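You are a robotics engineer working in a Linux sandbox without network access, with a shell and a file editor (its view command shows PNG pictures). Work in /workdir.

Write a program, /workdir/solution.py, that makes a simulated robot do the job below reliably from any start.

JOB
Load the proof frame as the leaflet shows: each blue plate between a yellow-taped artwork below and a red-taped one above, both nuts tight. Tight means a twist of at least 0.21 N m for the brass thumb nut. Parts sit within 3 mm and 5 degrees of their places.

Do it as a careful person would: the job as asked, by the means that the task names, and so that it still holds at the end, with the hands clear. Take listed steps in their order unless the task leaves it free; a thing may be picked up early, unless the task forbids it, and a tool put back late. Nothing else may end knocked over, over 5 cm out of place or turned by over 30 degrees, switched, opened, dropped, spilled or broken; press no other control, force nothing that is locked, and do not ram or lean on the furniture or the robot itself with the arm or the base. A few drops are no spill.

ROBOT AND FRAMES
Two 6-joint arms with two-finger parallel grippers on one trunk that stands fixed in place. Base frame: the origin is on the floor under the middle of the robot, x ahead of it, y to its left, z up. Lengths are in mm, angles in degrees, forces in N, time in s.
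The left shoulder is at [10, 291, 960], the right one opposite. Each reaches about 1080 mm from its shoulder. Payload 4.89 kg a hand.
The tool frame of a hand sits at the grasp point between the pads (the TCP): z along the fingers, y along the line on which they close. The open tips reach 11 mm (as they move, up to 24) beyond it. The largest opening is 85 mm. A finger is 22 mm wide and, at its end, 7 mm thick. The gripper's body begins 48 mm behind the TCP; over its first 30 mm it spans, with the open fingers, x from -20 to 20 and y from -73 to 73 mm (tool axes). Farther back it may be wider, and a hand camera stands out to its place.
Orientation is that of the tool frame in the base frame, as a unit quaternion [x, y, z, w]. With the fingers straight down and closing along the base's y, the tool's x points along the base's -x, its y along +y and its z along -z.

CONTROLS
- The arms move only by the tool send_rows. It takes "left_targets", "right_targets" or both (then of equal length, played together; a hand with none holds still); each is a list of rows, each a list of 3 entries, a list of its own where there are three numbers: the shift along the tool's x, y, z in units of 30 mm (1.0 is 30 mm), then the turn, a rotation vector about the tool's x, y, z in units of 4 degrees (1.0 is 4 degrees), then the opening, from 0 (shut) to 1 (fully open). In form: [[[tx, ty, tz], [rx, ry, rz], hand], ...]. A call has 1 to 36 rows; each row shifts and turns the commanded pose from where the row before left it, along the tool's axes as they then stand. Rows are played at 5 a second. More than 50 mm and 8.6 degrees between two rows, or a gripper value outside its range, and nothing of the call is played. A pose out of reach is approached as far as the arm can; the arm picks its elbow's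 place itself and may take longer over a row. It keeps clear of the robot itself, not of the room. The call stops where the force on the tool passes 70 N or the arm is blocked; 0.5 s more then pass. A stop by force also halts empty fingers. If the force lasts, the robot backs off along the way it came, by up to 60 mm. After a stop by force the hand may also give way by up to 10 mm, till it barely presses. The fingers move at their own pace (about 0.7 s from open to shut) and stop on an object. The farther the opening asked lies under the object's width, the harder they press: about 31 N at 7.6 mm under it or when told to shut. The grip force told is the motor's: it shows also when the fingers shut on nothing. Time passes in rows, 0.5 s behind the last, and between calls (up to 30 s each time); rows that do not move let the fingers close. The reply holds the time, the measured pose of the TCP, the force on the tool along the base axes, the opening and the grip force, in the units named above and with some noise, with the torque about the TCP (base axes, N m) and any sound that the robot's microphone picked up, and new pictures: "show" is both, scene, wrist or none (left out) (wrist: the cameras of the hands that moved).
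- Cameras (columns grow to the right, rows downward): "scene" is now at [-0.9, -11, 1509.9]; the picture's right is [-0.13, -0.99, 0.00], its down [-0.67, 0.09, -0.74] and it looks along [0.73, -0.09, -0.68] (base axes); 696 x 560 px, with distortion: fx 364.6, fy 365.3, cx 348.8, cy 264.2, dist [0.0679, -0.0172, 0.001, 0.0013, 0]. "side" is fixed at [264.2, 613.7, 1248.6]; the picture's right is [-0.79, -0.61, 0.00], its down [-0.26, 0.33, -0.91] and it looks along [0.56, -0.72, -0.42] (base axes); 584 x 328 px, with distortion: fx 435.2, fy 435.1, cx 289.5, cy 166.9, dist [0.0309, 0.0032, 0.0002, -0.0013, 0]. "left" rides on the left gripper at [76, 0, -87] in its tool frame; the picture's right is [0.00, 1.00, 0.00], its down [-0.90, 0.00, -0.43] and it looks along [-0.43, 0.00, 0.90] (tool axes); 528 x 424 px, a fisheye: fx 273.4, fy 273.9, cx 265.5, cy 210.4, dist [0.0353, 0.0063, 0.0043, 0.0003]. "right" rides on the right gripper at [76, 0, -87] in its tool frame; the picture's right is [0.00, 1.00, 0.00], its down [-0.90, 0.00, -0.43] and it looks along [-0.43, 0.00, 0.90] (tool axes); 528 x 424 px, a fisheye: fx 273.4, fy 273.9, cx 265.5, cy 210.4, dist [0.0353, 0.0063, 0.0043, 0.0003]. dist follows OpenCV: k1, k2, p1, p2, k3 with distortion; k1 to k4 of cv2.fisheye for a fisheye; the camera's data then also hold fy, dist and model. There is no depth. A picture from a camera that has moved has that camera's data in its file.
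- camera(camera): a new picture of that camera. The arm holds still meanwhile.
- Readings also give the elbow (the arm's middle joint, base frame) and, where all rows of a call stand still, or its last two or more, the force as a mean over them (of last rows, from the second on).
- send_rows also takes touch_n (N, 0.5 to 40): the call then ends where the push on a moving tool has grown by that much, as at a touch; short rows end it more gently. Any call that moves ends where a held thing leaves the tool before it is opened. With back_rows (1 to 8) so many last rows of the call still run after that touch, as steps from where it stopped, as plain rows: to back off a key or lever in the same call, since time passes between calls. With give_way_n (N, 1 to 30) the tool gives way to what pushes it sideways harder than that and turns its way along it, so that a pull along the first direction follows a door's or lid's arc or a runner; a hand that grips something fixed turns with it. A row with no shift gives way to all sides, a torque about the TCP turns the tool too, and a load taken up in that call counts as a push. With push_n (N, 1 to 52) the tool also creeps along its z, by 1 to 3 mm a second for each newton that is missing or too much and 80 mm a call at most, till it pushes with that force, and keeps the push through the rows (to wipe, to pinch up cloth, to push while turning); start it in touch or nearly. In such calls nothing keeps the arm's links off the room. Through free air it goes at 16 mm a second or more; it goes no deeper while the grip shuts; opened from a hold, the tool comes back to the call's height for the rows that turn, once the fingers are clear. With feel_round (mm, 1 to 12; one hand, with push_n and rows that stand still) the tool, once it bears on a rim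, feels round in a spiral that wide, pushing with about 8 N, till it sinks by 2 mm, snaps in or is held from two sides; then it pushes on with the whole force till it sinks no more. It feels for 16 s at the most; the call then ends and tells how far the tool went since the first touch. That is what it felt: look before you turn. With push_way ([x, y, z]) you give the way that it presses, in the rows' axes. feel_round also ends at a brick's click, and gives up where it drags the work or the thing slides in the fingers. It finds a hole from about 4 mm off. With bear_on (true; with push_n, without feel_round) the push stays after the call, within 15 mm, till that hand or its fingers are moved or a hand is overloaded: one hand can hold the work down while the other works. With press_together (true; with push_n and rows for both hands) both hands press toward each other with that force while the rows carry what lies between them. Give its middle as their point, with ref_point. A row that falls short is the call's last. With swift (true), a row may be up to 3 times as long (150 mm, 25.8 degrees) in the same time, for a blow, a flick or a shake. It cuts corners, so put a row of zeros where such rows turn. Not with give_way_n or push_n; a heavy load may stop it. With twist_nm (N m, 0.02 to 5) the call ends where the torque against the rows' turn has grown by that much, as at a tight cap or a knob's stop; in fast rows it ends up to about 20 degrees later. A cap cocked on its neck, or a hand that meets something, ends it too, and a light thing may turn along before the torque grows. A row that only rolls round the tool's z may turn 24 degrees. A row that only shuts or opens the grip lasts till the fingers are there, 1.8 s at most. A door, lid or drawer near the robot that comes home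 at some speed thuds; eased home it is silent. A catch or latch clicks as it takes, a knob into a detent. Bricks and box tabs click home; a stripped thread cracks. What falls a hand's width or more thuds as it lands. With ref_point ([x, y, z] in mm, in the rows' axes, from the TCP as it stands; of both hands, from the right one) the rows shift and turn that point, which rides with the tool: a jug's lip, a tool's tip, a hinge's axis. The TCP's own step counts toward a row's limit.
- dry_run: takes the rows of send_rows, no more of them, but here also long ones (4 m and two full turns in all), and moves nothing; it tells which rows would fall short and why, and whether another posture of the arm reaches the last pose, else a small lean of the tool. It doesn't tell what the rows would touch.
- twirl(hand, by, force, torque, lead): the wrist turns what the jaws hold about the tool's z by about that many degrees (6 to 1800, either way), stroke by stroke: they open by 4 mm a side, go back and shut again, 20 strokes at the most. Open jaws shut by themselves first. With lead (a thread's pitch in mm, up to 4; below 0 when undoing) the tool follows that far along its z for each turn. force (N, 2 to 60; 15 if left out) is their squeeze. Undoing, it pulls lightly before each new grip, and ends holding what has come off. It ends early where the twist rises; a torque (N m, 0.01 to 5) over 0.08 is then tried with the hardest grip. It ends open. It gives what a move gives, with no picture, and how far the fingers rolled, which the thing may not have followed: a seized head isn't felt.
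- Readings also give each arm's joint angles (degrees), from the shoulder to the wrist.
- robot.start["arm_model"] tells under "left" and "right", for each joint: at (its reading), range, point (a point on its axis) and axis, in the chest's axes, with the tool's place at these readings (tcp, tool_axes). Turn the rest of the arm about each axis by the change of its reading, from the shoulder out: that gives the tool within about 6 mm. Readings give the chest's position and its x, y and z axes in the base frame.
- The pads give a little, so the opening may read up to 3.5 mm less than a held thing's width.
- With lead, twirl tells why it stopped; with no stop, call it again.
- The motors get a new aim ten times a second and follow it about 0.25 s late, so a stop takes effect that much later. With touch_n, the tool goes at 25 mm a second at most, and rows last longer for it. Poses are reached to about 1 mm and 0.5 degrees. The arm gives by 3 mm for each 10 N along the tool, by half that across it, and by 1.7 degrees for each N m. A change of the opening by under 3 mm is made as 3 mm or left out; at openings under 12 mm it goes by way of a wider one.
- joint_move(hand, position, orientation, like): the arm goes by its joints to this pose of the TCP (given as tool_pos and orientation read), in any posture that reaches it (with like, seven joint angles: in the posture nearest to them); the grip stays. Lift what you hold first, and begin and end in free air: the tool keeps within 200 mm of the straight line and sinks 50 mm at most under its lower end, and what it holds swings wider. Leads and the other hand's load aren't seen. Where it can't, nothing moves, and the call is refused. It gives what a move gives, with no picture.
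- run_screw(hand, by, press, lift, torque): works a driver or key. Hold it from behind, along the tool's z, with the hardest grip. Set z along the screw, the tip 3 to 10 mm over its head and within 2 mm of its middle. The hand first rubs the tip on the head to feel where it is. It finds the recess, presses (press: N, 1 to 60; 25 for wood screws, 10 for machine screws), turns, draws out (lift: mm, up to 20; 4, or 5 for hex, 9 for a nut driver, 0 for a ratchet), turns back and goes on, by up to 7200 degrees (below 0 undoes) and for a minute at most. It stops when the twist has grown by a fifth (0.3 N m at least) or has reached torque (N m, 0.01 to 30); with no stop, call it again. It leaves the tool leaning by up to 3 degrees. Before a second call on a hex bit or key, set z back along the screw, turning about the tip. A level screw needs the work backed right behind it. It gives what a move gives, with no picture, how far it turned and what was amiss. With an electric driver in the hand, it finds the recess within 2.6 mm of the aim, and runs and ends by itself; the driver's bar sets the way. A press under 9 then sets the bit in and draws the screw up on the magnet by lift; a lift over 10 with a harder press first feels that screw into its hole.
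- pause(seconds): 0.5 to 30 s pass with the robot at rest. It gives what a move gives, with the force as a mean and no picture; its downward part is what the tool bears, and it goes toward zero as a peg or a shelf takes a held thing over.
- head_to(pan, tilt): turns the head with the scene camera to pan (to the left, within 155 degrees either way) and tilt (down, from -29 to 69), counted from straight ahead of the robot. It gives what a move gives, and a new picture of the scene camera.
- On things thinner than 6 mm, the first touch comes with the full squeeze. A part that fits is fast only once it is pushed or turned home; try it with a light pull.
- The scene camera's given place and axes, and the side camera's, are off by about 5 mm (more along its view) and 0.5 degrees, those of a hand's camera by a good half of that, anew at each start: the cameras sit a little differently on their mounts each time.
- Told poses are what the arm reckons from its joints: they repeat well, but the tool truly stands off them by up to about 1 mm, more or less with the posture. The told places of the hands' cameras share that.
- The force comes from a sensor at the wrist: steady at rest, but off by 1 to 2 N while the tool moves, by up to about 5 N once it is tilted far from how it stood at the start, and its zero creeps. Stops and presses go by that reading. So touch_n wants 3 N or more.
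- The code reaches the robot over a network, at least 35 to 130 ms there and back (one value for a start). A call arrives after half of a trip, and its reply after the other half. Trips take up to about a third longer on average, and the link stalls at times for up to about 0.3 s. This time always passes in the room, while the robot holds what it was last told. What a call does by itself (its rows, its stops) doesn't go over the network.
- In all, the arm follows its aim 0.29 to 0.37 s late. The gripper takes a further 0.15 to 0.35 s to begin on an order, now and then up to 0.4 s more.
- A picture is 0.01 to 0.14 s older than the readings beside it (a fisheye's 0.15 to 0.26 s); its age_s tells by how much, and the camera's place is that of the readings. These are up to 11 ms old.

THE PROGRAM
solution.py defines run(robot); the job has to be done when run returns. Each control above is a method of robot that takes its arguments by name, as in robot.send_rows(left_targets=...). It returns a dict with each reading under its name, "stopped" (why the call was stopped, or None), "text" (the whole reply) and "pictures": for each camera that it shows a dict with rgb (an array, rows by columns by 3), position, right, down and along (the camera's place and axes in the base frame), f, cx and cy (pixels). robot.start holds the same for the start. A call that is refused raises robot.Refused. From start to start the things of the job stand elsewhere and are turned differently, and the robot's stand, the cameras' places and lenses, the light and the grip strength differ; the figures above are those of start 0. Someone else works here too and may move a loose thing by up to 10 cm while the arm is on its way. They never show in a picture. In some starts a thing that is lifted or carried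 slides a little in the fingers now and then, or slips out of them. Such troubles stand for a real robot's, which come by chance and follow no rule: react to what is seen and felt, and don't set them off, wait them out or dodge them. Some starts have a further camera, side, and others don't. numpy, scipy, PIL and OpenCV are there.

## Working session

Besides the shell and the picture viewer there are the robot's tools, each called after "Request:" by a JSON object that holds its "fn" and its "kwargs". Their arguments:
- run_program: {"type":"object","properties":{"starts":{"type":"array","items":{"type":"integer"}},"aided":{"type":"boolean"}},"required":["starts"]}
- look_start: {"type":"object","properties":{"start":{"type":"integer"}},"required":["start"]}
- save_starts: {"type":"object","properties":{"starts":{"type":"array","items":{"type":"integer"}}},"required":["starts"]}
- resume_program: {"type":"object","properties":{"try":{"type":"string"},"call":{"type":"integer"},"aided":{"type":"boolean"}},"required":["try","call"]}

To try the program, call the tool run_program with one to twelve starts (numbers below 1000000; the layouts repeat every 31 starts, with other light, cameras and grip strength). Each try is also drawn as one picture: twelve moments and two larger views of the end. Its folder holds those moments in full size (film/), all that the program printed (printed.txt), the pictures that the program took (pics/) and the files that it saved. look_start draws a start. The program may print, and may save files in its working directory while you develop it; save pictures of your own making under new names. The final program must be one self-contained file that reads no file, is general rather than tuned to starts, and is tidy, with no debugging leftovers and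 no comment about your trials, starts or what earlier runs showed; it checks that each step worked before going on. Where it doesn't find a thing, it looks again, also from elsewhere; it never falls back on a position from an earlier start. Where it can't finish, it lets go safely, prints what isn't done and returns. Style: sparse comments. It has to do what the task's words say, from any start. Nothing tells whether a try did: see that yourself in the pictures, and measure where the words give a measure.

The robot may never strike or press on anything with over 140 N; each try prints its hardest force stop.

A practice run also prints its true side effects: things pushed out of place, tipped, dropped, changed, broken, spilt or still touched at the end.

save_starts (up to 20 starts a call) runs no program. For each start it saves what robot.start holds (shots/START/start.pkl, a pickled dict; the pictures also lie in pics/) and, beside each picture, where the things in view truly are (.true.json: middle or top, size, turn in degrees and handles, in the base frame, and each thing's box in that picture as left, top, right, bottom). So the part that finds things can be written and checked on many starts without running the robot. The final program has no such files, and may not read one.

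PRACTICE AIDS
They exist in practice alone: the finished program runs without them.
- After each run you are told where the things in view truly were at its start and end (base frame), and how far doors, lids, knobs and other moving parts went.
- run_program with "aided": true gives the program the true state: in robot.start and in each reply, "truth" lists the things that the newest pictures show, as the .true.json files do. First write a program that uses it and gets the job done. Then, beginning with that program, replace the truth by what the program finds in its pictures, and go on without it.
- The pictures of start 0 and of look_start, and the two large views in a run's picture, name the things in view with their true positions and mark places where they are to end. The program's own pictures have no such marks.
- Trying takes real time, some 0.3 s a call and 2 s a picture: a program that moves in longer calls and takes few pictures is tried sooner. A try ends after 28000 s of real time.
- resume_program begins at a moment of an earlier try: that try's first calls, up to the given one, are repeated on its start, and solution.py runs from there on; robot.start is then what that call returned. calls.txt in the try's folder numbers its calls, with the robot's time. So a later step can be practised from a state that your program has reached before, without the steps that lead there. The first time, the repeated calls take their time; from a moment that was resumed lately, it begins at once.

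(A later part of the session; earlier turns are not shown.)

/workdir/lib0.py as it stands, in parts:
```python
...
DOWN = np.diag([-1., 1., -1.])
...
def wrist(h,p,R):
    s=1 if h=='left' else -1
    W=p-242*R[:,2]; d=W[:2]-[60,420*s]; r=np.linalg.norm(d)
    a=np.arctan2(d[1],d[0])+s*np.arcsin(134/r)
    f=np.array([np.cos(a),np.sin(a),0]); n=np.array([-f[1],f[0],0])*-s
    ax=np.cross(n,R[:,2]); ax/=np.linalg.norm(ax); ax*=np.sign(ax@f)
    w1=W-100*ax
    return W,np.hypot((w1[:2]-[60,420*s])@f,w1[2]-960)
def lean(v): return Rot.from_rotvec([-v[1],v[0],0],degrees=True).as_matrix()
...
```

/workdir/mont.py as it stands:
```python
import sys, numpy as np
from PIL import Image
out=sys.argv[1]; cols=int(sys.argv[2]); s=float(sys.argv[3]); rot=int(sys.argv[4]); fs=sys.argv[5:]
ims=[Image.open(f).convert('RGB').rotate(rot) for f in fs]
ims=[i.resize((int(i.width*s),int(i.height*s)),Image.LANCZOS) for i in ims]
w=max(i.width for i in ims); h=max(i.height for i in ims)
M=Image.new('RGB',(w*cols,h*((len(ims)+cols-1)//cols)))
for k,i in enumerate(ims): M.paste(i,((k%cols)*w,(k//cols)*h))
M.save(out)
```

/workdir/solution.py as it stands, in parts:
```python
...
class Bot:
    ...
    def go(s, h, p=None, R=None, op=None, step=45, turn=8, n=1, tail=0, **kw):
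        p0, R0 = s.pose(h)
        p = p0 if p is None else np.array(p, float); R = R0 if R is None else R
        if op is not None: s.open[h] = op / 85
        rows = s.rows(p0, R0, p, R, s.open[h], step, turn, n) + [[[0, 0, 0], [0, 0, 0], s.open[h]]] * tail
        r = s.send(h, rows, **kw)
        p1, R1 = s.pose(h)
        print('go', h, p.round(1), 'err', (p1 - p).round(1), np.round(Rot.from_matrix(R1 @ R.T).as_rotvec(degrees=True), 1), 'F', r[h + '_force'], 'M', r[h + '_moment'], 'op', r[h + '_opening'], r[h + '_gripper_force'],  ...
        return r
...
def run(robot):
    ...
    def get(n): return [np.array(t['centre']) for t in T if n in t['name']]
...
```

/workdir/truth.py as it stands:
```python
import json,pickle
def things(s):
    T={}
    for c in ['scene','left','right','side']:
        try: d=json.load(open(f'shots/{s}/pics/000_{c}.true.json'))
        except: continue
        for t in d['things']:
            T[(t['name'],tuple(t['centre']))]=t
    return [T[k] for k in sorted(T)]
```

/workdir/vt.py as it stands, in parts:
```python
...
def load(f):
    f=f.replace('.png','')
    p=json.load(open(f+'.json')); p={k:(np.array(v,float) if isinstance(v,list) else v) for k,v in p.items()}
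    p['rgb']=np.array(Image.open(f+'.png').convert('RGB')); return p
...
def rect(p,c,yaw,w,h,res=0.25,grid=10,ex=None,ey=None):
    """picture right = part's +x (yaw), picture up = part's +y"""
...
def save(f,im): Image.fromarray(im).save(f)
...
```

```bash
cd /workdir && ls runs shots runs/007_start0 runs/007_start0/pics shots/0 shots/0/pics && cat shots/0/pics/*scene*.true.json | head -80
```

```text
runs:
002_start1
003_start0
004_start0
005_start0
006_start0
007_start0
007_start1
007_start11
007_start13
007_start3
007_start6
007_start7
007_start9

runs/007_start0:
calls.txt
film
film.png
pics
printed.txt
solution.py

runs/007_start0/pics:
000_left.json
000_left.png
000_right.json
000_right.png
000_scene.json
000_scene.png
000_side.json
000_side.png
004_scene.json
004_scene.png

shots:
0
1
10
11
12
13
14
15
2
3
4
5
6
7
8
9

shots/0:
pics
start.pkl

shots/0/pics:
000_left.json
000_left.png
000_left.true.json
000_right.json
000_right.png
000_right.true.json
000_scene.json
000_scene.png
000_scene.true.json
000_side.json
000_side.png
000_side.true.json
{"time_s": 0.0, "things": [{"name": "proof frame base", "centre": [812.0, -187.0, 771.0], "size": [410.0, 96.0, 61.0], "yaw": -85.0, "tilt": 0, "foot_top_z": [740.0, 801.0], "box": [302, 245, 439, 289]}, {"name": "yellow-taped lower artwork", "centre": [696.0, 200.0, 755.0], "size": [140.0, 56.0, 3.0], "yaw": -92.0, "tilt": 0, "foot_top_z": [754.0, 757.0], "box": [209, 296, 265, 315]}, {"name": "red-taped upper artwork", "centre": [925.0, 184.0, 755.0], "size": [140.0, 56.0, 3.0], "yaw": -91.0, "tilt": 0, "foot_top_z": [754.0, 757.0], "box": [226, 244, 273, 258]}, {"name": "small blue test plate", "centre": [812.0, 167.0, 754.0], "size": [140.0, 56.0, 1.0], "yaw": -94.0, "tilt": 0, "foot_top_z": [754.0, 755.0], "box": [227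, 267, 278, 283]}, {"name": "register pin", "centre": [700.0, 27.0, 757.0], "size": [8.0, 8.0, 34.0], "yaw": -90.0, "tilt": 0, "foot_top_z": [740.0, 774.0], "box": [300, 293, 303, 300]}, {"name": "register pin", "centre": [700.0, -18.0, 757.0], "size": [8.0, 8.0, 34.0], "yaw": -90.0, "tilt": 0, "foot_top_z": [740.0, 774.0]}, {"name": "yellow-taped lower artwork", "centre": [908.0, -485.0, 755.0], "size": [140.0, 56.0, 3.0], "yaw": -89.0, "tilt": 0, "foot_top_z": [754.0, 757.0], "box": [432, 230, 471, 245]}, {"name": "red-taped upper artwork", "centre": [821.0, -502.0, 755.0], "size": [140.0, 56.0, 3.0], "yaw": -88.0, "tilt": 0, "foot_top_z": [754.0, 757.0], "box": [445, 246, 494, 263]}, {"name": "small blue test plate", "centre": [723.0, -485.0, 754.0], "size": [140.0, 56.0, 1.0], "yaw": -90.0, "tilt": 0, "foot_top_z": [754.0, 755.0], "box": [449, 268, 502, 286]}, {"name": "register pin", "centre": [700.0, -63.0, 757.0], "size": [8.0, 8.0, 34.0], "yaw": -90.0, "tilt": 0, "foot_top_z": [740.0, 774.0]}, {"name": "register pin", "centre": [700.0, -108.0, 757.0], "size": [8.0, 8.0, 34.0], "yaw": -90.0, "tilt": 0, "foot_top_z": [740.0, 774.0], "box": [348, 289, 351, 296]}, {"name": "orange light meter", "centre": [658.0, -408.0, 750.0], "size": [32.0, 32.0, 21.0], "yaw": -165.0, "tilt": 0, "foot_top_z": [740.0, 761.0], "box": [451, 290, 464, 303]}, {"name": "clear pressure lid", "centre": [940.0, -150.0, 758.0], "size": [394.0, 56.0, 8.0], "yaw": -90.0, "tilt": 0, "foot_top_z": [754.0, 762.0], "box": [293, 229, 413, 250]}, {"name": "brass thumb nut", "centre": [680.0, -185.0, 747.0], "size": [29.0, 29.0, 15.0], "yaw": 160.0, "tilt": 0, "foot_top_z": [740.0, 755.0], "box": [372, 293, 383, 303]}, {"name": "brass thumb nut", "centre": [686.0, -337.0, 747.0], "size": [29.0, 29.0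, 15.0], "yaw": -113.0, "tilt": 0, "foot_top_z": [740.0, 755.0], "box": [424, 286, 435, 296]}]}
```

```bash
cd /workdir && sed -i 's/\[60,420\*s\])@f,/[60,420*s])@f[:2],/' lib0.py solution.py && python - <<'E'
import numpy as np
from lib0 import *
for h,p in (('left',[553.9,83.7,1064.8]),('right',[498.2,-374.1,1008.3])):
    s=1 if h=='left' else -1
    p=np.array(p);W=p+[0,0,242];d=W[:2]-[60,420*s];r=np.linalg.norm(d)
    print(np.degrees(np.arctan2(d[1],d[0])+s*np.arcsin(134/r)),wrist(h,p,DOWN))
E
python mont.py tmp/m.png 2 1 0 runs/007_start{0,1,6,11}/pics/004_scene.png
```

```text
-21.291929502660917 (array([ 553.9,   83.7, 1306.8]), np.float64(594.0439180591515))
-11.726245771583665 (array([ 498.2, -374.1, 1250.3]), np.float64(431.85519315422493))
```

View /workdir/tmp/m.png

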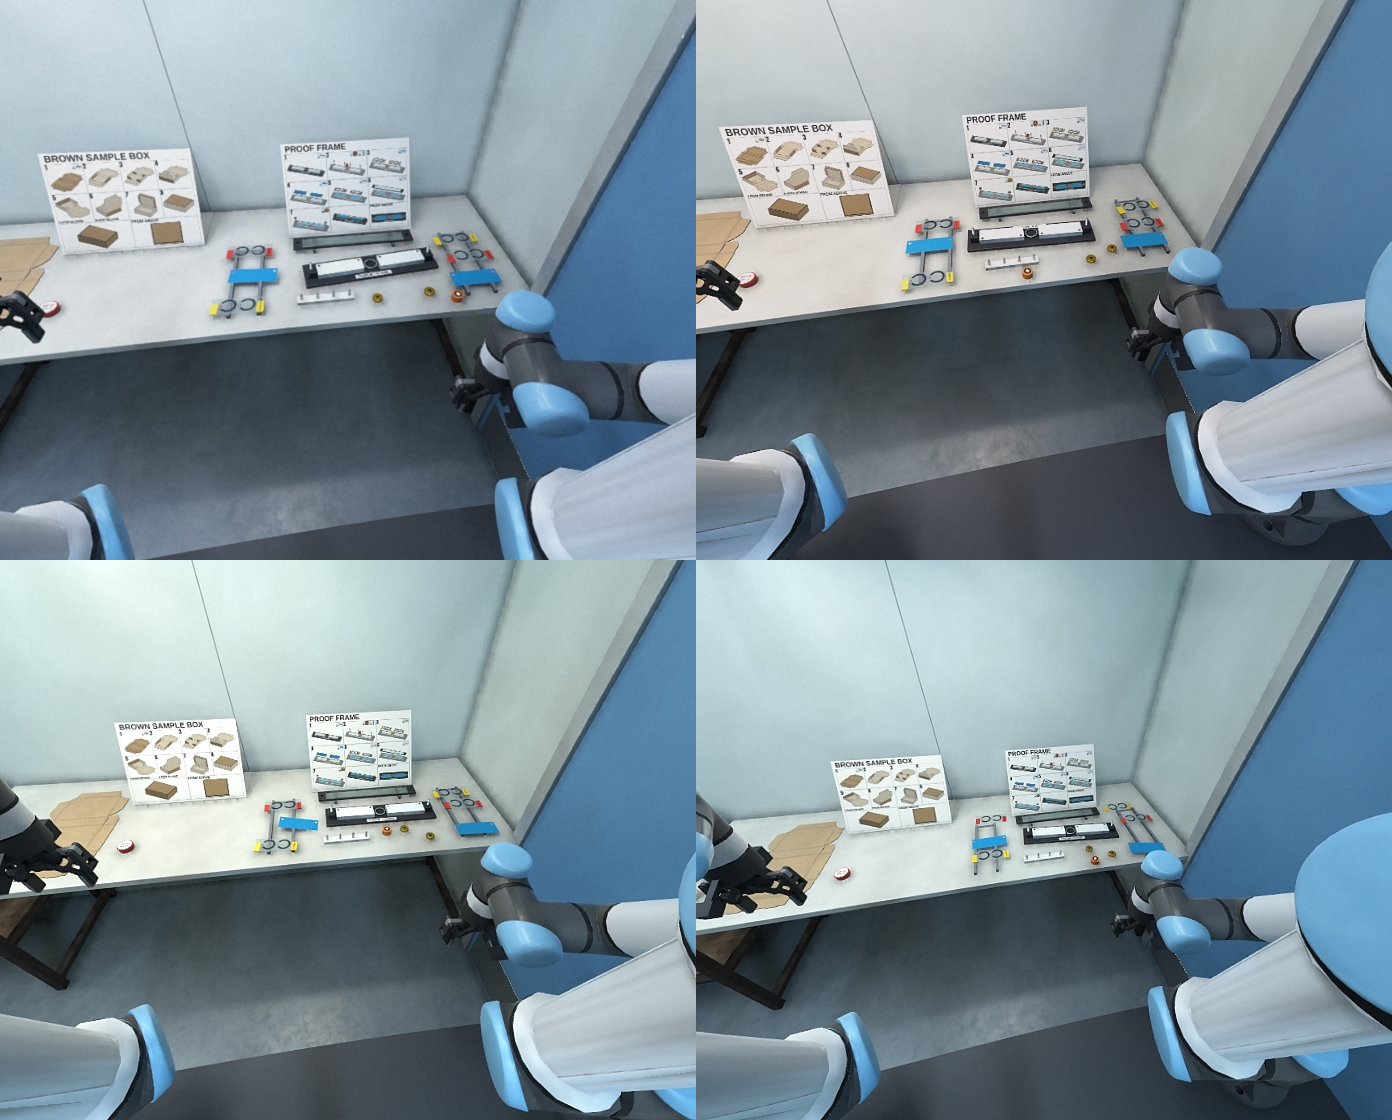

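```bash
cd /workdir && cat > fake.py <<'E'
import numpy as np, pickle, json
from scipy.spatial.transform import Rotation as Rot
from truth import things
class Fake:
    class Refused(Exception): pass
    def __init__(s,k):
        s.start=pickle.load(open(f'shots/{k}/start.pkl','rb')); s.start['truth']=things(k); s.st=dict(s.start)
    def send_rows(s,**kw):
        for h in ('left','right'):
            rows=kw.get(h+'_targets')
            if not rows: continue
            assert len(rows)<=36
            p=np.array(s.st[h+'_tool_pos'],float);R=Rot.from_quat(s.st[h+'_orientation']).as_matrix()
            for t,r,o in rows:
                p=p+R@np.array(t)*30; R=R@Rot.from_rotvec(np.array(r)*4,degrees=True).as_matrix()
            s.st[h+'_tool_pos']=list(p); s.st[h+'_orientation']=list(Rot.from_matrix(R).as_quat())
        s.st['stopped']=None
        return dict(s.st)
    def camera(s,camera): return dict(pictures={camera:s.start['pictures'][camera]},truth=[])
E
python - <<'E' > tmp/o.txt
import solution,fake
for k in [0,1,3,6,7,9,11,13]:
    try: solution.run(fake.Fake(k)); print('OK',k)
    except Exception as e: print('ERR',k,repr(e))
E
grep -E "OK|ERR" tmp/o.txt; grep -B3 ERR tmp/o.txt | cut -c1-80; rm -f data.pkl
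```

```text
OK 0
OK 1
OK 3
OK 6
OK 7
OK 9
OK 11
OK 13
```

Request:
{"fn": "run_program", "kwargs": {"starts": [0], "aided": true}}

```text
start 0: the program ran to its end; ended at 116 s after 73 calls; force stops 0; side effects: none; picture: runs/008_start0/film.png
truly, at the start (base frame, mm): proof frame base middle [812.0, -187.0, 771.0], turned -85.0 degrees; yellow-taped lower artwork middle [696.0, 200.0, 755.0], turned -92.0 degrees; red-taped upper artwork middle [925.0, 184.0, 755.0], turned -91.0 degrees; small blue test plate middle [812.0, 167.0, 754.0], turned -94.0 degrees; register pin middle [700.0, 27.0, 757.0], turned -90.0 degrees; register pin middle [700.0, -18.0, 757.0], turned -90.0 degrees; yellow-taped lower artwork middle [908.0, -485.0, 755.0], turned -89.0 degrees; red-taped upper artwork middle [821.0, -502.0, 755.0], turned -88.0 degrees; small blue test plate middle [723.0, -485.0, 754.0], turned -90.0 degrees; register pin middle [700.0, -63.0, 757.0], turned -90.0 degrees; register pin middle [700.0, -108.0, 757.0], turned -90.0 degrees; orange light meter middle [658.0, -408.0, 750.0], turned -165.0 degrees; clear pressure lid middle [940.0, -150.0, 758.0], turned -90.0 degrees; brass thumb nut middle [680.0, -185.0, 747.0], turned 160.0 degrees; brass thumb nut middle [686.0, -337.0, 747.0], turned -113.0 degrees
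truly, at the end (base frame, mm): proof frame base middle [812.0, -187.0, 771.0], turned -85.0 degrees; yellow-taped lower artwork middle [696.0, 200.0, 755.0], turned -92.0 degrees; red-taped upper artwork middle [925.0, 184.0, 755.0], turned -91.0 degrees; small blue test plate middle [812.0, 167.0, 754.0], turned -94.0 degrees; register pin middle [700.0, 27.0, 757.0], turned -90.0 degrees; register pin middle [700.0, -18.0, 757.0], turned -90.0 degrees; yellow-taped lower artwork middle [908.0, -485.0, 755.0], turned -89.0 degrees; red-taped upper artwork middle [821.0, -502.0, 755.0], turned -88.0 degrees; small blue test plate middle [723.0, -485.0, 754.0], turned -90.0 degrees; register pin middle [700.0, -63.0, 757.0], turned -90.0 degrees; register pin middle [700.0, -108.0, 757.0], turned -90.0 degrees; orange light meter middle [658.0, -408.0, 750.0], turned -165.0 degrees; clear pressure lid middle [940.0, -150.0, 758.0], turned -90.0 degrees; brass thumb nut middle [680.0, -185.0, 747.0], turned 160.0 degrees; brass thumb nut middle [686.0, -337.0, 747.0], turned -113.0 degrees; proof frame leaflet middle [1086.0, -150.0, 873.0], turned -90.0 degrees
03, 0.02, 0.0] op 30.4 0.1 t 57.4
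go right [700. -40. 835.] err [ 0.1 -0.6  0.1] [ 0.1 -0.1  0.1] F [0.1, 0.1, 0.0] M [-0.02, 0.02, -0.01] op 85.2 0.0 t 59.0
go right [700. -40. 835.] err [0.1 0.1 0.2] [-0.1  0.1 -0.1] F [-0.1, 0.2, -0.4] M [-0.01, 0.0, 0.01] op 85.2 0.1 t 62.4
go right [ 930. -150.  845.] err [0.5 0.9 0.3] [-0.2 -0.1  0.2] F [-0.6, 0.1, -0.1] M [-0.02, -0.06, -0.02] op 85.2 0.1 t 65.8
go right [930. -30. 845.] err [-0.2  0.4  0.3] [0.1 0.1 0.1] F [0.3, -0.1, -0.3] M [0.0, 0.03, 0.0] op 85.2 0.0 t 67.8
go right [ 930. -270.  845.] err [-0.6 -0.7 -0.8] [ 0.   0.  -0.2] F [0.3, 0.6, -0.3] M [-0.09, 0.05, 0.01] op 85.2 0.1 t 70.4
go right [ 930. -150.  845.] err [-0.3  0.3  0.3] [ 0.2  0.2 -0.1] F [0.2, 0.2, -0.4] M [-0.04, 0.02, 0.01] op 85.2 0.0 t 74.2
go right [ 700. -330. 1000.] err [-0.3 -0.4  0.5] [-0.1 -0.3  0.1] F [0.3, 0.2, 0.1] M [-0.01, 0.06, 0.0] op 85.2 0.0 t 77.5
go right [ 450. -330.  950.] err [-0.7  1.1  0.6] [ 0.   0.  -0.3] F [-0.1, 0.4, 0.2] M [-0.06, 0.01, 0.0] op 85.2 0.1 t 79.4
go left [ 820.  100. 1000.] err [-1.   0.6 -0.8] [0. 0. 0.] F [0.5, 1.0, -0.2] M [-0.15, 0.08, -0.01] op 85.2 0.1 t 83.3
go left [ 780.  -90. 1000.] err [-0.1 -0.1  0.5] [-0.  -0.   0.1] F [0.9, 0.7, -0.3] M [-0.1, 0.12, -0.02] op 85.2 0.0 t 85.7
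go left [812. -67. 850.] err [ 0.2 -0.1  0.2] [0.2 0.1 0.1] F [0.7, 0.2, 0.5] M [-0.02, 0.11, 0.0] op 85.2 0.0 t 87.9
go left [812. -67. 850.] err [0.2 0.2 0.4] [-0.2 -0.1 -0.2] F [0.7, 1.5, 0.0] M [-0.21, 0.1, -0.01] op 85.2 0.1 t 91.8
go left [812.1 -66.9 850.2] err [ 0.   0.1 -0.1] [ 0.   0.1 -0.2] F [0.1, 0.7, 0.1] M [-0.1, 0.01, 0.01] op 85.2 0.1 t 95.0
go left [812. -67. 850.] err [0.  0.2 0.1] [ 0.   0.2 -0.1] F [0.8, 0.8, -0.2] M [-0.1, 0.12, 0.0] op 85.2 0.0 t 98.7
go left [812. -67. 930.] err [ 0.3  0.5 -0.2] [ 0.1 -0.3  0.1] F [-0.2, 0.7, 0.4] M [-0.09, -0.02, 0.01] op 85.2 0.1 t 102.5
go left [812. -67. 850.] err [-0.5 -0.7 -0.2] [-0.   0.2  0.1] F [-0.5, 1.3, 0.5] M [-0.18, -0.06, -0.06] op 85.2 0.1 t 104.5
go left [812. -67. 850.] err [-0.1  0.3  0.2] [-0.2 -0.2  0. ] F [1.4, 0.3, 0.0] M [-0.01, 0.23, -0.06] op 85.2 0.0 t 108.3
go left [696. 200. 845.] err [-0.1  0.   0.6] [-0.1  0.1 -0. ] F [0.3, 0.5, -0.2] M [-0.07, 0.04, 0.0] op 68.3 0.0 t 111.2
go left [925. 184. 845.] err [ 0.6  0.  -0.3] [-0.1  0.1  0.2] F [-0.2, 0.9, 0.4] M [-0.14, -0.02, 0.0] op 68.3 0.0 t 113.8
go left [812. 167. 845.] err [-0.3  0.5  0. ] [-0.1  0.1  0.2] F [0.7, 0.6, -0.2] M [-0.07, 0.1, 0.0] op 68.3 0.1 t 115.8
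```

```bash
cd /workdir && sed -i "s/^        print('go', h, p.round(1)/        0 and print('go', h, p.round(1)/" solution.py && grep -n "print" solution.py | cut -c1-80; ls runs/008_start0
```

```text
28:                print('STOP', s.last['stopped']); break
37:        0 and print('go', h, p.round(1), 'err', (p1 - p).round(1), np.round(R
calls.txt
data.pkl
film
film.png
pics
printed.txt
solution.py
```

Request:
{"fn": "run_program", "kwargs": {"starts": [1,3,6,7,9,11], "aided": true}}

```text
start 1: the program ran to its end; ended at 117 s after 73 calls; force stops 0; side effects: none; picture: runs/009_start1/film.png
truly, at the start (base frame, mm): proof frame base middle [811.0, -115.0, 771.0], turned 88.0 degrees; yellow-taped lower artwork middle [672.0, 204.0, 755.0], turned -87.0 degrees; red-taped upper artwork middle [905.0, 185.0, 755.0], turned -90.0 degrees; small blue test plate middle [813.0, 206.0, 754.0], turned -90.0 degrees; register pin middle [700.0, 27.0, 757.0], turned -90.0 degrees; register pin middle [700.0, -18.0, 757.0], turned -90.0 degrees; yellow-taped lower artwork middle [894.0, -501.0, 755.0], turned -85.0 degrees; red-taped upper artwork middle [805.0, -485.0, 755.0], turned -90.0 degrees; small blue test plate middle [725.0, -466.0, 754.0], turned -92.0 degrees; register pin middle [700.0, -63.0, 757.0], turned -90.0 degrees; register pin middle [700.0, -108.0, 757.0], turned -90.0 degrees; orange light meter middle [649.0, -81.0, 750.0], turned -91.0 degrees; clear pressure lid middle [940.0, -150.0, 758.0], turned -90.0 degrees; brass thumb nut middle [674.0, -280.0, 747.0], turned -61.0 degrees; brass thumb nut middle [708.0, -357.0, 747.0], turned -88.0 degrees
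truly, at the end (base frame, mm): proof frame base middle [811.0, -115.0, 771.0], turned 88.0 degrees; yellow-taped lower artwork middle [672.0, 204.0, 755.0], turned -87.0 degrees; red-taped upper artwork middle [905.0, 185.0, 755.0], turned -90.0 degrees; small blue test plate middle [813.0, 206.0, 754.0], turned -90.0 degrees; register pin middle [700.0, 27.0, 757.0], turned -90.0 degrees; register pin middle [700.0, -18.0, 757.0], turned -90.0 degrees; yellow-taped lower artwork middle [894.0, -501.0, 755.0], turned -85.0 degrees; red-taped upper artwork middle [805.0, -485.0, 755.0], turned -90.0 degrees; small blue test plate middle [725.0, -466.0, 754.0], turned -92.0 degrees; register pin middle [700.0, -63.0, 757.0], turned -90.0 degrees; register pin middle [700.0, -108.0, 757.0], turned -90.0 degrees; orange light meter middle [649.0, -81.0, 750.0], turned -91.0 degrees; clear pressure lid middle [940.0, -150.0, 758.0], turned -90.0 degrees; brass thumb nut middle [674.0, -280.0, 747.0], turned -61.0 degrees; brass thumb nut middle [708.0, -357.0, 747.0], turned -88.0 degrees; sample box leaflet middle [1086.0, 545.0, 873.0], turned -90.0 degrees

start 3: the program ran to its end; ended at 118 s after 73 calls; force stops 0; side effects: none; picture: runs/009_start3/film.png
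truly, at the start (base frame, mm): proof frame base middle [833.0, -79.0, 771.0], turned -93.0 degrees; yellow-taped lower artwork middle [695.0, 176.0, 753.0], turned -86.0 degrees; red-taped upper artwork middle [1019.0, 221.0, 741.0], turned -125.0 degrees; small blue test plate middle [805.0, 247.0, 754.0], turned -89.0 degrees; register pin middle [700.0, 77.0, 757.0], turned -90.0 degrees; register pin middle [700.0, 32.0, 757.0], turned -90.0 degrees; yellow-taped lower artwork middle [933.0, -449.0, 755.0], turned -81.0 degrees; red-taped upper artwork middle [824.0, -378.0, 753.0], turned -87.0 degrees; small blue test plate middle [666.0, -448.0, 754.0], turned -91.0 degrees; register pin middle [700.0, -13.0, 757.0], turned -90.0 degrees; register pin middle [700.0, -58.0, 757.0], turned -90.0 degrees; orange light meter middle [660.0, -17.0, 750.0], turned 157.0 degrees; clear pressure lid middle [940.0, -100.0, 758.0], turned -90.0 degrees; brass thumb nut middle [655.0, -86.0, 747.0], turned -79.0 degrees; brass thumb nut middle [673.0, -284.0, 747.0], turned 84.0 degrees
truly, at the end (base frame, mm): proof frame base middle [833.0, -79.0, 771.0], turned -93.0 degrees; yellow-taped lower artwork middle [695.0, 176.0, 753.0], turned -86.0 degrees; red-taped upper artwork middle [1019.0, 221.0, 741.0], turned -125.0 degrees; small blue test plate middle [805.0, 247.0, 754.0], turned -89.0 degrees; register pin middle [700.0, 77.0, 757.0], turned -90.0 degrees; register pin middle [700.0, 32.0, 757.0], turned -90.0 degrees; yellow-taped lower artwork middle [933.0, -449.0, 755.0], turned -81.0 degrees; red-taped upper artwork middle [824.0, -378.0, 753.0], turned -87.0 degrees; small blue test plate middle [666.0, -448.0, 754.0], turned -91.0 degrees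; register pin middle [700.0, -13.0, 757.0], turned -90.0 degrees; register pin middle [700.0, -58.0, 757.0], turned -90.0 degrees; orange light meter middle [660.0, -17.0, 750.0], turned 157.0 degrees; clear pressure lid middle [940.0, -100.0, 758.0], turned -90.0 degrees; brass thumb nut middle [655.0, -86.0, 747.0], turned -79.0 degrees; brass thumb nut middle [673.0, -284.0, 747.0], turned 84.0 degrees; proof frame leaflet middle [1083.0, -88.0, 873.0], turned -89.0 degrees

start 6: the program ran to its end; ended at 120 s after 73 calls; force stops 0; side effects: none; picture: runs/009_start6/film.png
truly, at the start (base frame, mm): proof frame base middle [868.0, -230.0, 771.0], turned -91.0 degrees; yellow-taped lower artwork middle [744.0, 150.0, 755.0], turned -95.0 degrees; red-taped upper artwork middle [955.0, 135.0, 755.0], turned -90.0 degrees; small blue test plate middle [845.0, 75.0, 752.0], turned -95.0 degrees; register pin middle [750.0, -23.0, 757.0], turned -90.0 degrees; register pin middle [750.0, -68.0, 757.0], turned -90.0 degrees; yellow-taped lower artwork middle [955.0, -535.0, 755.0], turned -90.0 degrees; red-taped upper artwork middle [880.0, -555.0, 755.0], turned -92.0 degrees; small blue test plate middle [740.0, -551.0, 754.0], turned -92.0 degrees; register pin middle [750.0, -113.0, 757.0], turned -90.0 degrees; register pin middle [750.0, -158.0, 757.0], turned -90.0 degrees; orange light meter middle [769.0, -235.0, 750.0], turned -79.0 degrees; clear pressure lid middle [990.0, -200.0, 758.0], turned -90.0 degrees; brass thumb nut middle [772.0, -300.0, 747.0], turned 63.0 degrees; brass thumb nut middle [725.0, -380.0, 747.0], turned 154.0 degrees
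truly, at the end (base frame, mm): proof frame base middle [868.0, -230.0, 771.0], turned -91.0 degrees; yellow-taped lower artwork middle [744.0, 150.0, 755.0], turned -95.0 degrees; red-taped upper artwork middle [955.0, 135.0, 755.0], turned -90.0 degrees; small blue test plate middle [845.0, 75.0, 752.0], turned -95.0 degrees; register pin middle [750.0, -23.0, 757.0], turned -90.0 degrees; register pin middle [750.0, -68.0, 757.0], turned -90.0 degrees; yellow-taped lower artwork middle [955.0, -535.0, 755.0], turned -90.0 degrees; red-taped upper artwork middle [880.0, -555.0, 755.0], turned -92.0 degrees; small blue test plate middle [740.0, -551.0, 754.0], turned -92.0 degrees; register pin middle [750.0, -113.0, 757.0], turned -90.0 degrees; register pin middle [750.0, -158.0, 757.0], turned -90.0 degrees; orange light meter middle [769.0, -235.0, 750.0], turned -79.0 degrees; clear pressure lid middle [990.0, -200.0, 758.0], turned -90.0 degrees; brass thumb nut middle [772.0, -300.0, 747.0], turned 63.0 degrees; brass thumb nut middle [725.0, -380.0, 747.0], turned 154.0 degrees; proof frame leaflet middle [1136.0, -192.0, 873.0], turned -91.0 degrees

start 7: the program ran to its end; ended at 115 s after 73 calls; force stops 0; side effects: none; picture: runs/009_start7/film.png
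truly, at the start (base frame, mm): proof frame base middle [814.0, -168.0, 771.0], turned -86.0 degrees; yellow-taped lower artwork middle [733.0, 172.0, 755.0], turned -90.0 degrees; red-taped upper artwork middle [959.0, 202.0, 751.0], turned -91.0 degrees; small blue test plate middle [805.0, 185.0, 754.0], turned -90.0 degrees; register pin middle [700.0, 27.0, 757.0], turned -90.0 degrees; register pin middle [700.0, -18.0, 757.0], turned -90.0 degrees; yellow-taped lower artwork middle [906.0, -469.0, 755.0], turned -93.0 degrees; red-taped upper artwork middle [805.0, -485.0, 755.0], turned -90.0 degrees; small blue test plate middle [727.0, -499.0, 754.0], turned -92.0 degrees; register pin middle [700.0, -63.0, 757.0], turned -90.0 degrees; register pin middle [700.0, -108.0, 757.0], turned -90.0 degrees; orange light meter middle [683.0, -338.0, 750.0], turned 155.0 degrees; clear pressure lid middle [940.0, -150.0, 758.0], turned -90.0 degrees; brass thumb nut middle [704.0, -245.0, 747.0], turned -107.0 degrees; brass thumb nut middle [707.0, -196.0, 747.0], turned -86.0 degrees
truly, at the end (base frame, mm): proof frame base middle [814.0, -168.0, 771.0], turned -86.0 degrees; yellow-taped lower artwork middle [733.0, 172.0, 755.0], turned -90.0 degrees; red-taped upper artwork middle [959.0, 202.0, 751.0], turned -91.0 degrees; small blue test plate middle [805.0, 185.0, 754.0], turned -90.0 degrees; register pin middle [700.0, 27.0, 757.0], turned -90.0 degrees; register pin middle [700.0, -18.0, 757.0], turned -90.0 degrees; yellow-taped lower artwork middle [906.0, -469.0, 755.0], turned -93.0 degrees; red-taped upper artwork middle [805.0, -485.0, 755.0], turned -90.0 degrees; small blue test plate middle [727.0, -499.0, 754.0], turned -92.0 degrees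; register pin middle [700.0, -63.0, 757.0], turned -90.0 degrees; register pin middle [700.0, -108.0, 757.0], turned -90.0 degrees; orange light meter middle [683.0, -338.0, 750.0], turned 155.0 degrees; clear pressure lid middle [940.0, -150.0, 758.0], turned -90.0 degrees; brass thumb nut middle [704.0, -245.0, 747.0], turned -107.0 degrees; brass thumb nut middle [707.0, -196.0, 747.0], turned -86.0 degrees; proof frame leaflet middle [1082.0, -144.0, 873.0], turned -90.0 degrees

start 9: the program ran to its end; ended at 113 s after 73 calls; force stops 0; side effects: none; picture: runs/009_start9/film.png
truly, at the start (base frame, mm): proof frame base middle [882.0, -67.0, 771.0], turned -90.0 degrees; yellow-taped lower artwork middle [749.0, 254.0, 755.0], turned -88.0 degrees; red-taped upper artwork middle [955.0, 235.0, 755.0], turned -90.0 degrees; small blue test plate middle [870.0, 252.0, 754.0], turned -88.0 degrees; register pin middle [750.0, 77.0, 757.0], turned -90.0 degrees; register pin middle [750.0, 32.0, 757.0], turned -90.0 degrees; yellow-taped lower artwork middle [937.0, -449.0, 755.0], turned -87.0 degrees; red-taped upper artwork middle [856.0, -417.0, 755.0], turned -88.0 degrees; small blue test plate middle [778.0, -452.0, 754.0], turned -91.0 degrees; register pin middle [750.0, -13.0, 757.0], turned -90.0 degrees; register pin middle [750.0, -58.0, 757.0], turned -90.0 degrees; orange light meter middle [767.0, -207.0, 750.0], turned 79.0 degrees; clear pressure lid middle [990.0, -100.0, 758.0], turned -90.0 degrees; brass thumb nut middle [747.0, -102.0, 747.0], turned 62.0 degrees; brass thumb nut middle [714.0, -266.0, 747.0], turned -142.0 degrees
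truly, at the end (base frame, mm): proof frame base middle [882.0, -67.0, 771.0], turned -90.0 degrees; yellow-taped lower artwork middle [749.0, 254.0, 755.0], turned -88.0 degrees; red-taped upper artwork middle [955.0, 235.0, 755.0], turned -90.0 degrees; small blue test plate middle [870.0, 252.0, 754.0], turned -88.0 degrees; register pin middle [750.0, 77.0, 757.0], turned -90.0 degrees; register pin middle [750.0, 32.0, 757.0], turned -90.0 degrees; yellow-taped lower artwork middle [937.0, -449.0, 755.0], turned -87.0 degrees; red-taped upper artwork middle [856.0, -417.0, 755.0], turned -88.0 degrees; small blue test plate middle [778.0, -452.0, 754.0], turned -91.0 degrees; register pin middle [750.0, -58.0, 757.0], turned -90.0 degrees; orange light meter middle [767.0, -207.0, 750.0], turned 79.0 degrees; clear pressure lid middle [990.0, -100.0, 758.0], turned -90.0 degrees; brass thumb nut middle [747.0, -102.0, 747.0], turned 62.0 degrees; brass thumb nut middle [714.0, -266.0, 747.0], turned -142.0 degrees; sample box leaflet middle [1136.0, 595.0, 873.0], turned -90.0 degrees; proof frame leaflet middle [1136.0, -100.0, 873.0], turned -90.0 degrees

start 11: the program ran to its end; ended at 118 s after 73 calls; force stops 0; side effects: none; picture: runs/009_start11/film.png
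truly, at the start (base frame, mm): proof frame base middle [821.0, -279.0, 771.0], turned -94.0 degrees; yellow-taped lower artwork middle [745.0, 67.0, 755.0], turned -88.0 degrees; red-taped upper artwork middle [991.0, 59.0, 741.0], turned -92.0 degrees; small blue test plate middle [820.0, 70.0, 754.0], turned -88.0 degrees; register pin middle [700.0, -73.0, 757.0], turned -90.0 degrees; register pin middle [700.0, -118.0, 757.0], turned -90.0 degrees; yellow-taped lower artwork middle [976.0, -563.0, 741.0], turned -90.0 degrees; red-taped upper artwork middle [860.0, -600.0, 755.0], turned -91.0 degrees; small blue test plate middle [673.0, -561.0, 754.0], turned -101.0 degrees; register pin middle [700.0, -163.0, 757.0], turned -90.0 degrees; register pin middle [700.0, -208.0, 757.0], turned -90.0 degrees; orange light meter middle [647.0, -332.0, 750.0], turned -5.0 degrees; clear pressure lid middle [940.0, -250.0, 758.0], turned -90.0 degrees; brass thumb nut middle [712.0, -330.0, 747.0], turned -94.0 degrees; brass thumb nut middle [668.0, -412.0, 747.0], turned 158.0 degrees
truly, at the end (base frame, mm): proof frame base middle [821.0, -279.0, 771.0], turned -94.0 degrees; yellow-taped lower artwork middle [745.0, 67.0, 755.0], turned -88.0 degrees; red-taped upper artwork middle [991.0, 59.0, 741.0], turned -92.0 degrees; small blue test plate middle [820.0, 70.0, 754.0], turned -88.0 degrees; register pin middle [700.0, -73.0, 757.0], turned -90.0 degrees; register pin middle [700.0, -118.0, 757.0], turned -90.0 degrees; yellow-taped lower artwork middle [976.0, -563.0, 741.0], turned -90.0 degrees; red-taped upper artwork middle [860.0, -600.0, 755.0], turned -91.0 degrees; small blue test plate middle [673.0, -561.0, 754.0], turned -101.0 degrees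; register pin middle [700.0, -163.0, 757.0], turned -90.0 degrees; register pin middle [700.0, -208.0, 757.0], turned -90.0 degrees; orange light meter middle [647.0, -332.0, 750.0], turned -5.0 degrees; clear pressure lid middle [940.0, -250.0, 758.0], turned -90.0 degrees; brass thumb nut middle [712.0, -330.0, 747.0], turned -94.0 degrees; brass thumb nut middle [668.0, -412.0, 747.0], turned 158.0 degrees; proof frame leaflet middle [1086.0, -250.0, 873.0], turned -90.0 degrees
```

```bash
cd /workdir && cat > ds.py <<'E'
import pickle,glob,numpy as np
from PIL import Image, ImageDraw
def load(k):
    f=(glob.glob(f'runs/008_start{k}/data.pkl')+glob.glob(f'runs/009_start{k}/data.pkl'))[0]
    return pickle.load(open(f,'rb'))
def mont(ims,out,cols=3,labels=None,s=1):
    ims=[Image.fromarray(np.ascontiguousarray(i)) for i in ims]
    if s!=1: ims=[i.resize((int(i.width*s),int(i.height*s)),Image.LANCZOS) for i in ims]
    w=max(i.width for i in ims); h=max(i.height for i in ims)
    M=Image.new('RGB',(w*cols,h*((len(ims)+cols-1)//cols)))
    for k,i in enumerate(ims):
        if labels: ImageDraw.Draw(i).text((3,3),str(labels[k]),fill=(255,0,255))
        M.paste(i,((k%cols)*w,(k//cols)*h))
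    M.save(out)
E
python - <<'E'
import ds
D=ds.load(0)
print([(i,d['tag'],d['hand']) for i,d in enumerate(D)])
ds.mont([d['pic']['rgb'] for d in D[1:13]],'tmp/m.png',3,[f"{i} {D[i]['tag']}" for i in range(1,13)])
E
```

```text
[(0, 'scene', None), (1, 'survey', 'right'), (2, 'survey', 'right'), (3, 'cal', 'right'), (4, 'cal', 'right'), (5, 'cal', 'right'), (6, 'cal', 'right'), (7, 'cal', 'right'), (8, 'cal', 'right'), (9, 'yellow-taped lower artwork', 'right'), (10, 'red-taped upper artwork', 'right'), (11, 'small blue test plate', 'right'), (12, 'nut', 'right'), (13, 'nut', 'right'), (14, 'meter', 'right'), (15, 'pins', 'right'), (16, 'pins', 'right'), (17, 'pins', 'right'), (18, 'lid', 'right'), (19, 'lid', 'right'), (20, 'lid', 'right'), (21, 'lid', 'right'), (22, 'survey', 'left'), (23, 'survey', 'left'), (24, 'cal', 'left'), (25, 'cal', 'left'), (26, 'cal', 'left'), (27, 'cal', 'left'), (28, 'cal', 'left'), (29, 'cal', 'left'), (30, 'yellow-taped lower artwork', 'left'), (31, 'red-taped upper artwork', 'left'), (32, 'small blue test plate', 'left')]
```

View /workdir/tmp/m.png

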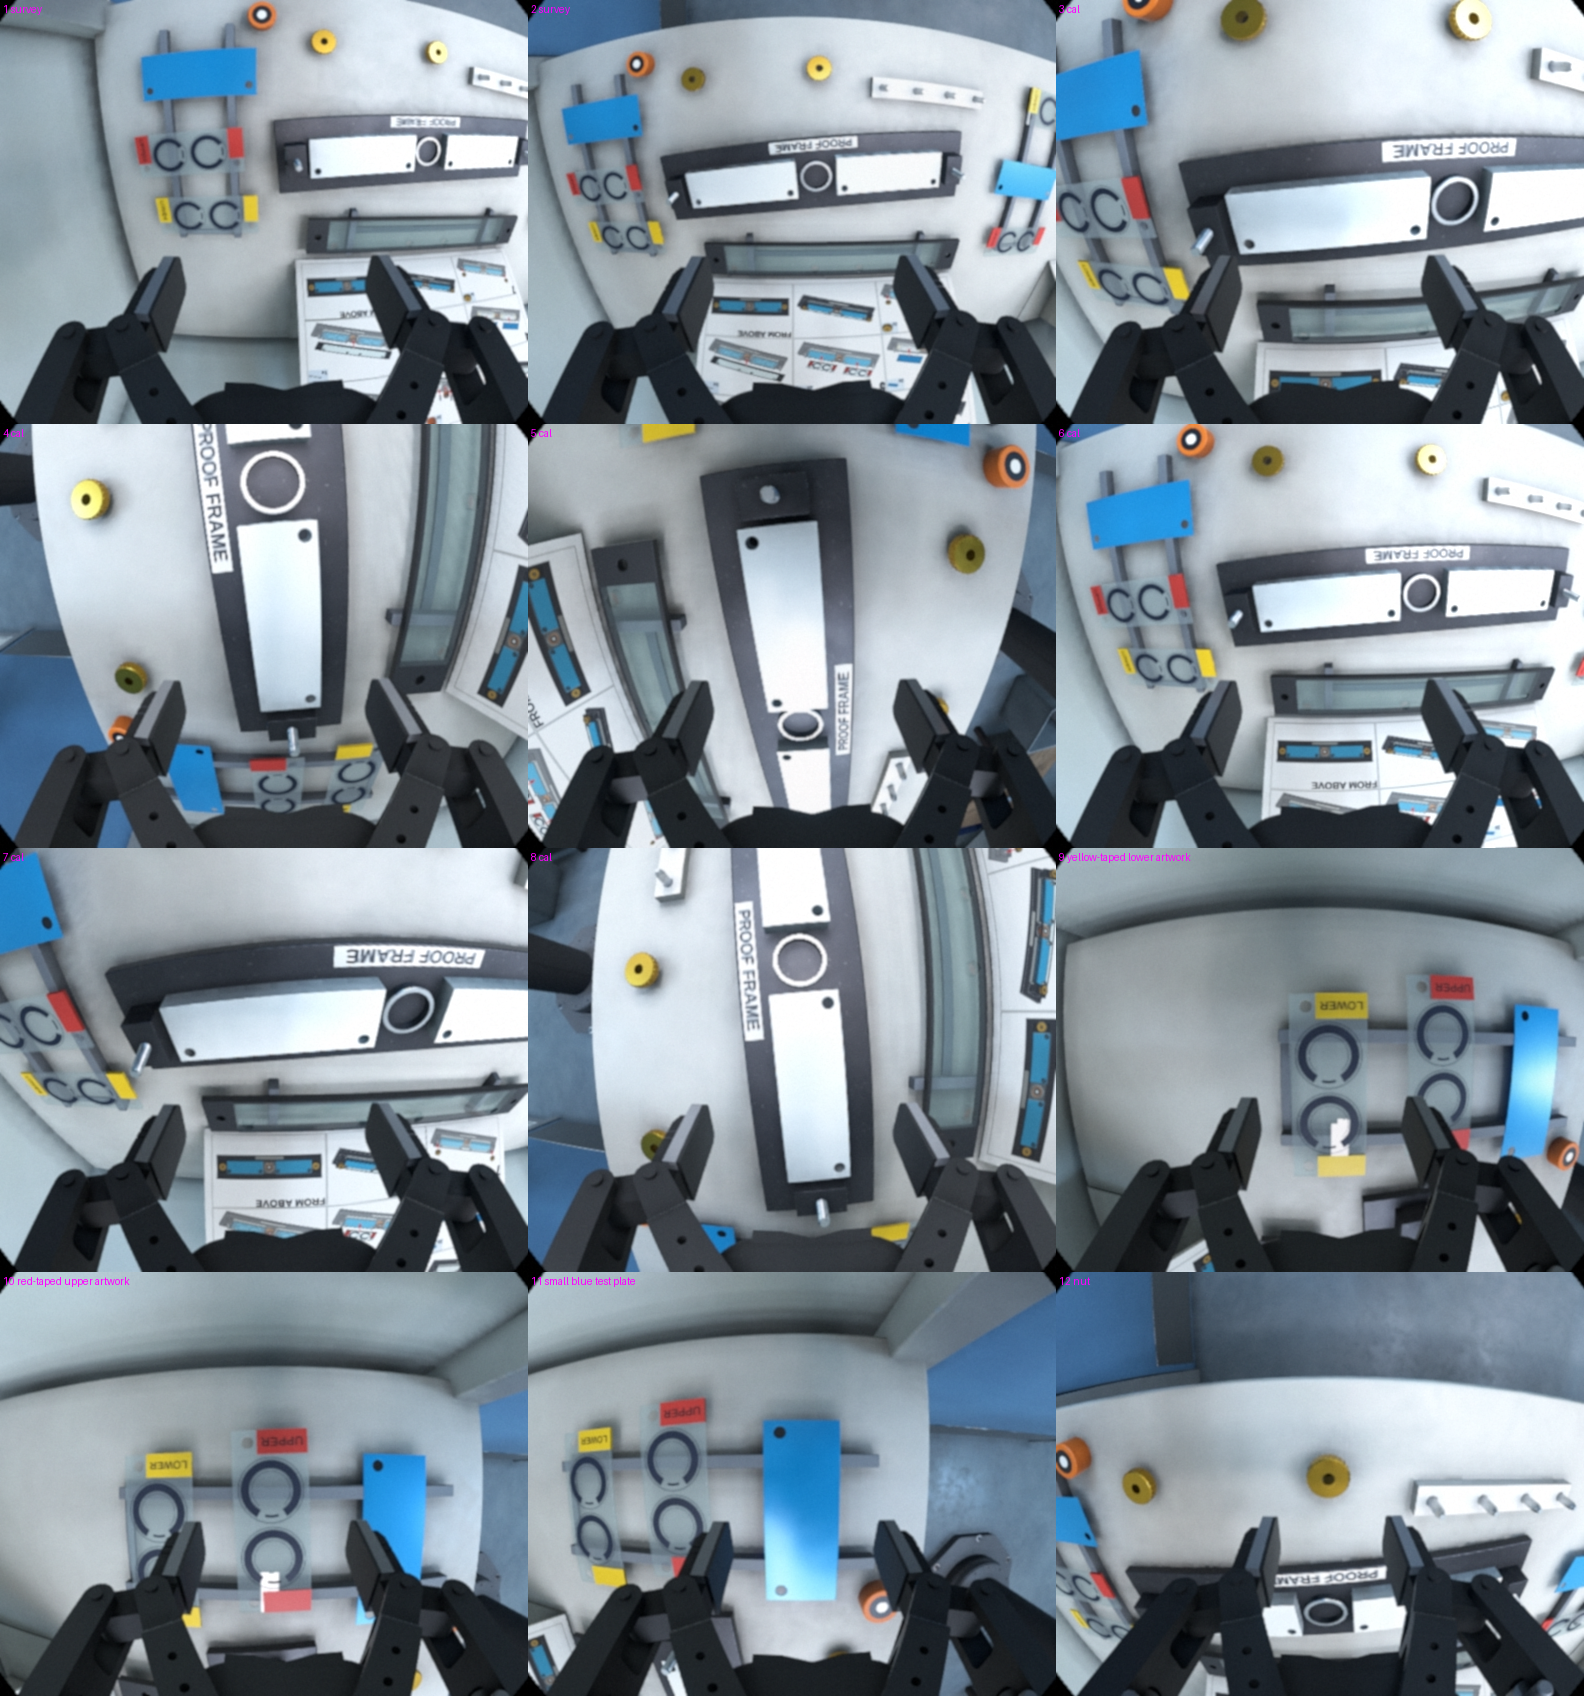

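```bash
cd /workdir && python - <<'E'
import ds,vt,numpy as np
ims=[];lab=[]
for k,i in ((0,4),(0,3),(6,5),(9,25)):
    D=ds.load(k); d=D[i]; p={a:(np.array(v,float) if isinstance(v,(list,tuple)) else v) for a,v in d['pic'].items()}
    T=d['truth']; T=T['things'] if isinstance(T,dict) else T
    b=[t for t in T if 'base' in t['name']][0]; a=np.radians(b['yaw']); ex=np.array([np.cos(a),np.sin(a),0])
    sg=1 if d['hand']=='right' else -1
    c=np.array(b['centre'])+ex*sg*90; c[2]=770
    ims.append(vt.rect(p,c,b['yaw'],260,120,1/3,0)); lab.append((k,i))
ds.mont(ims,'tmp/m.png',2,lab)
E
```

```text
(no output)
```

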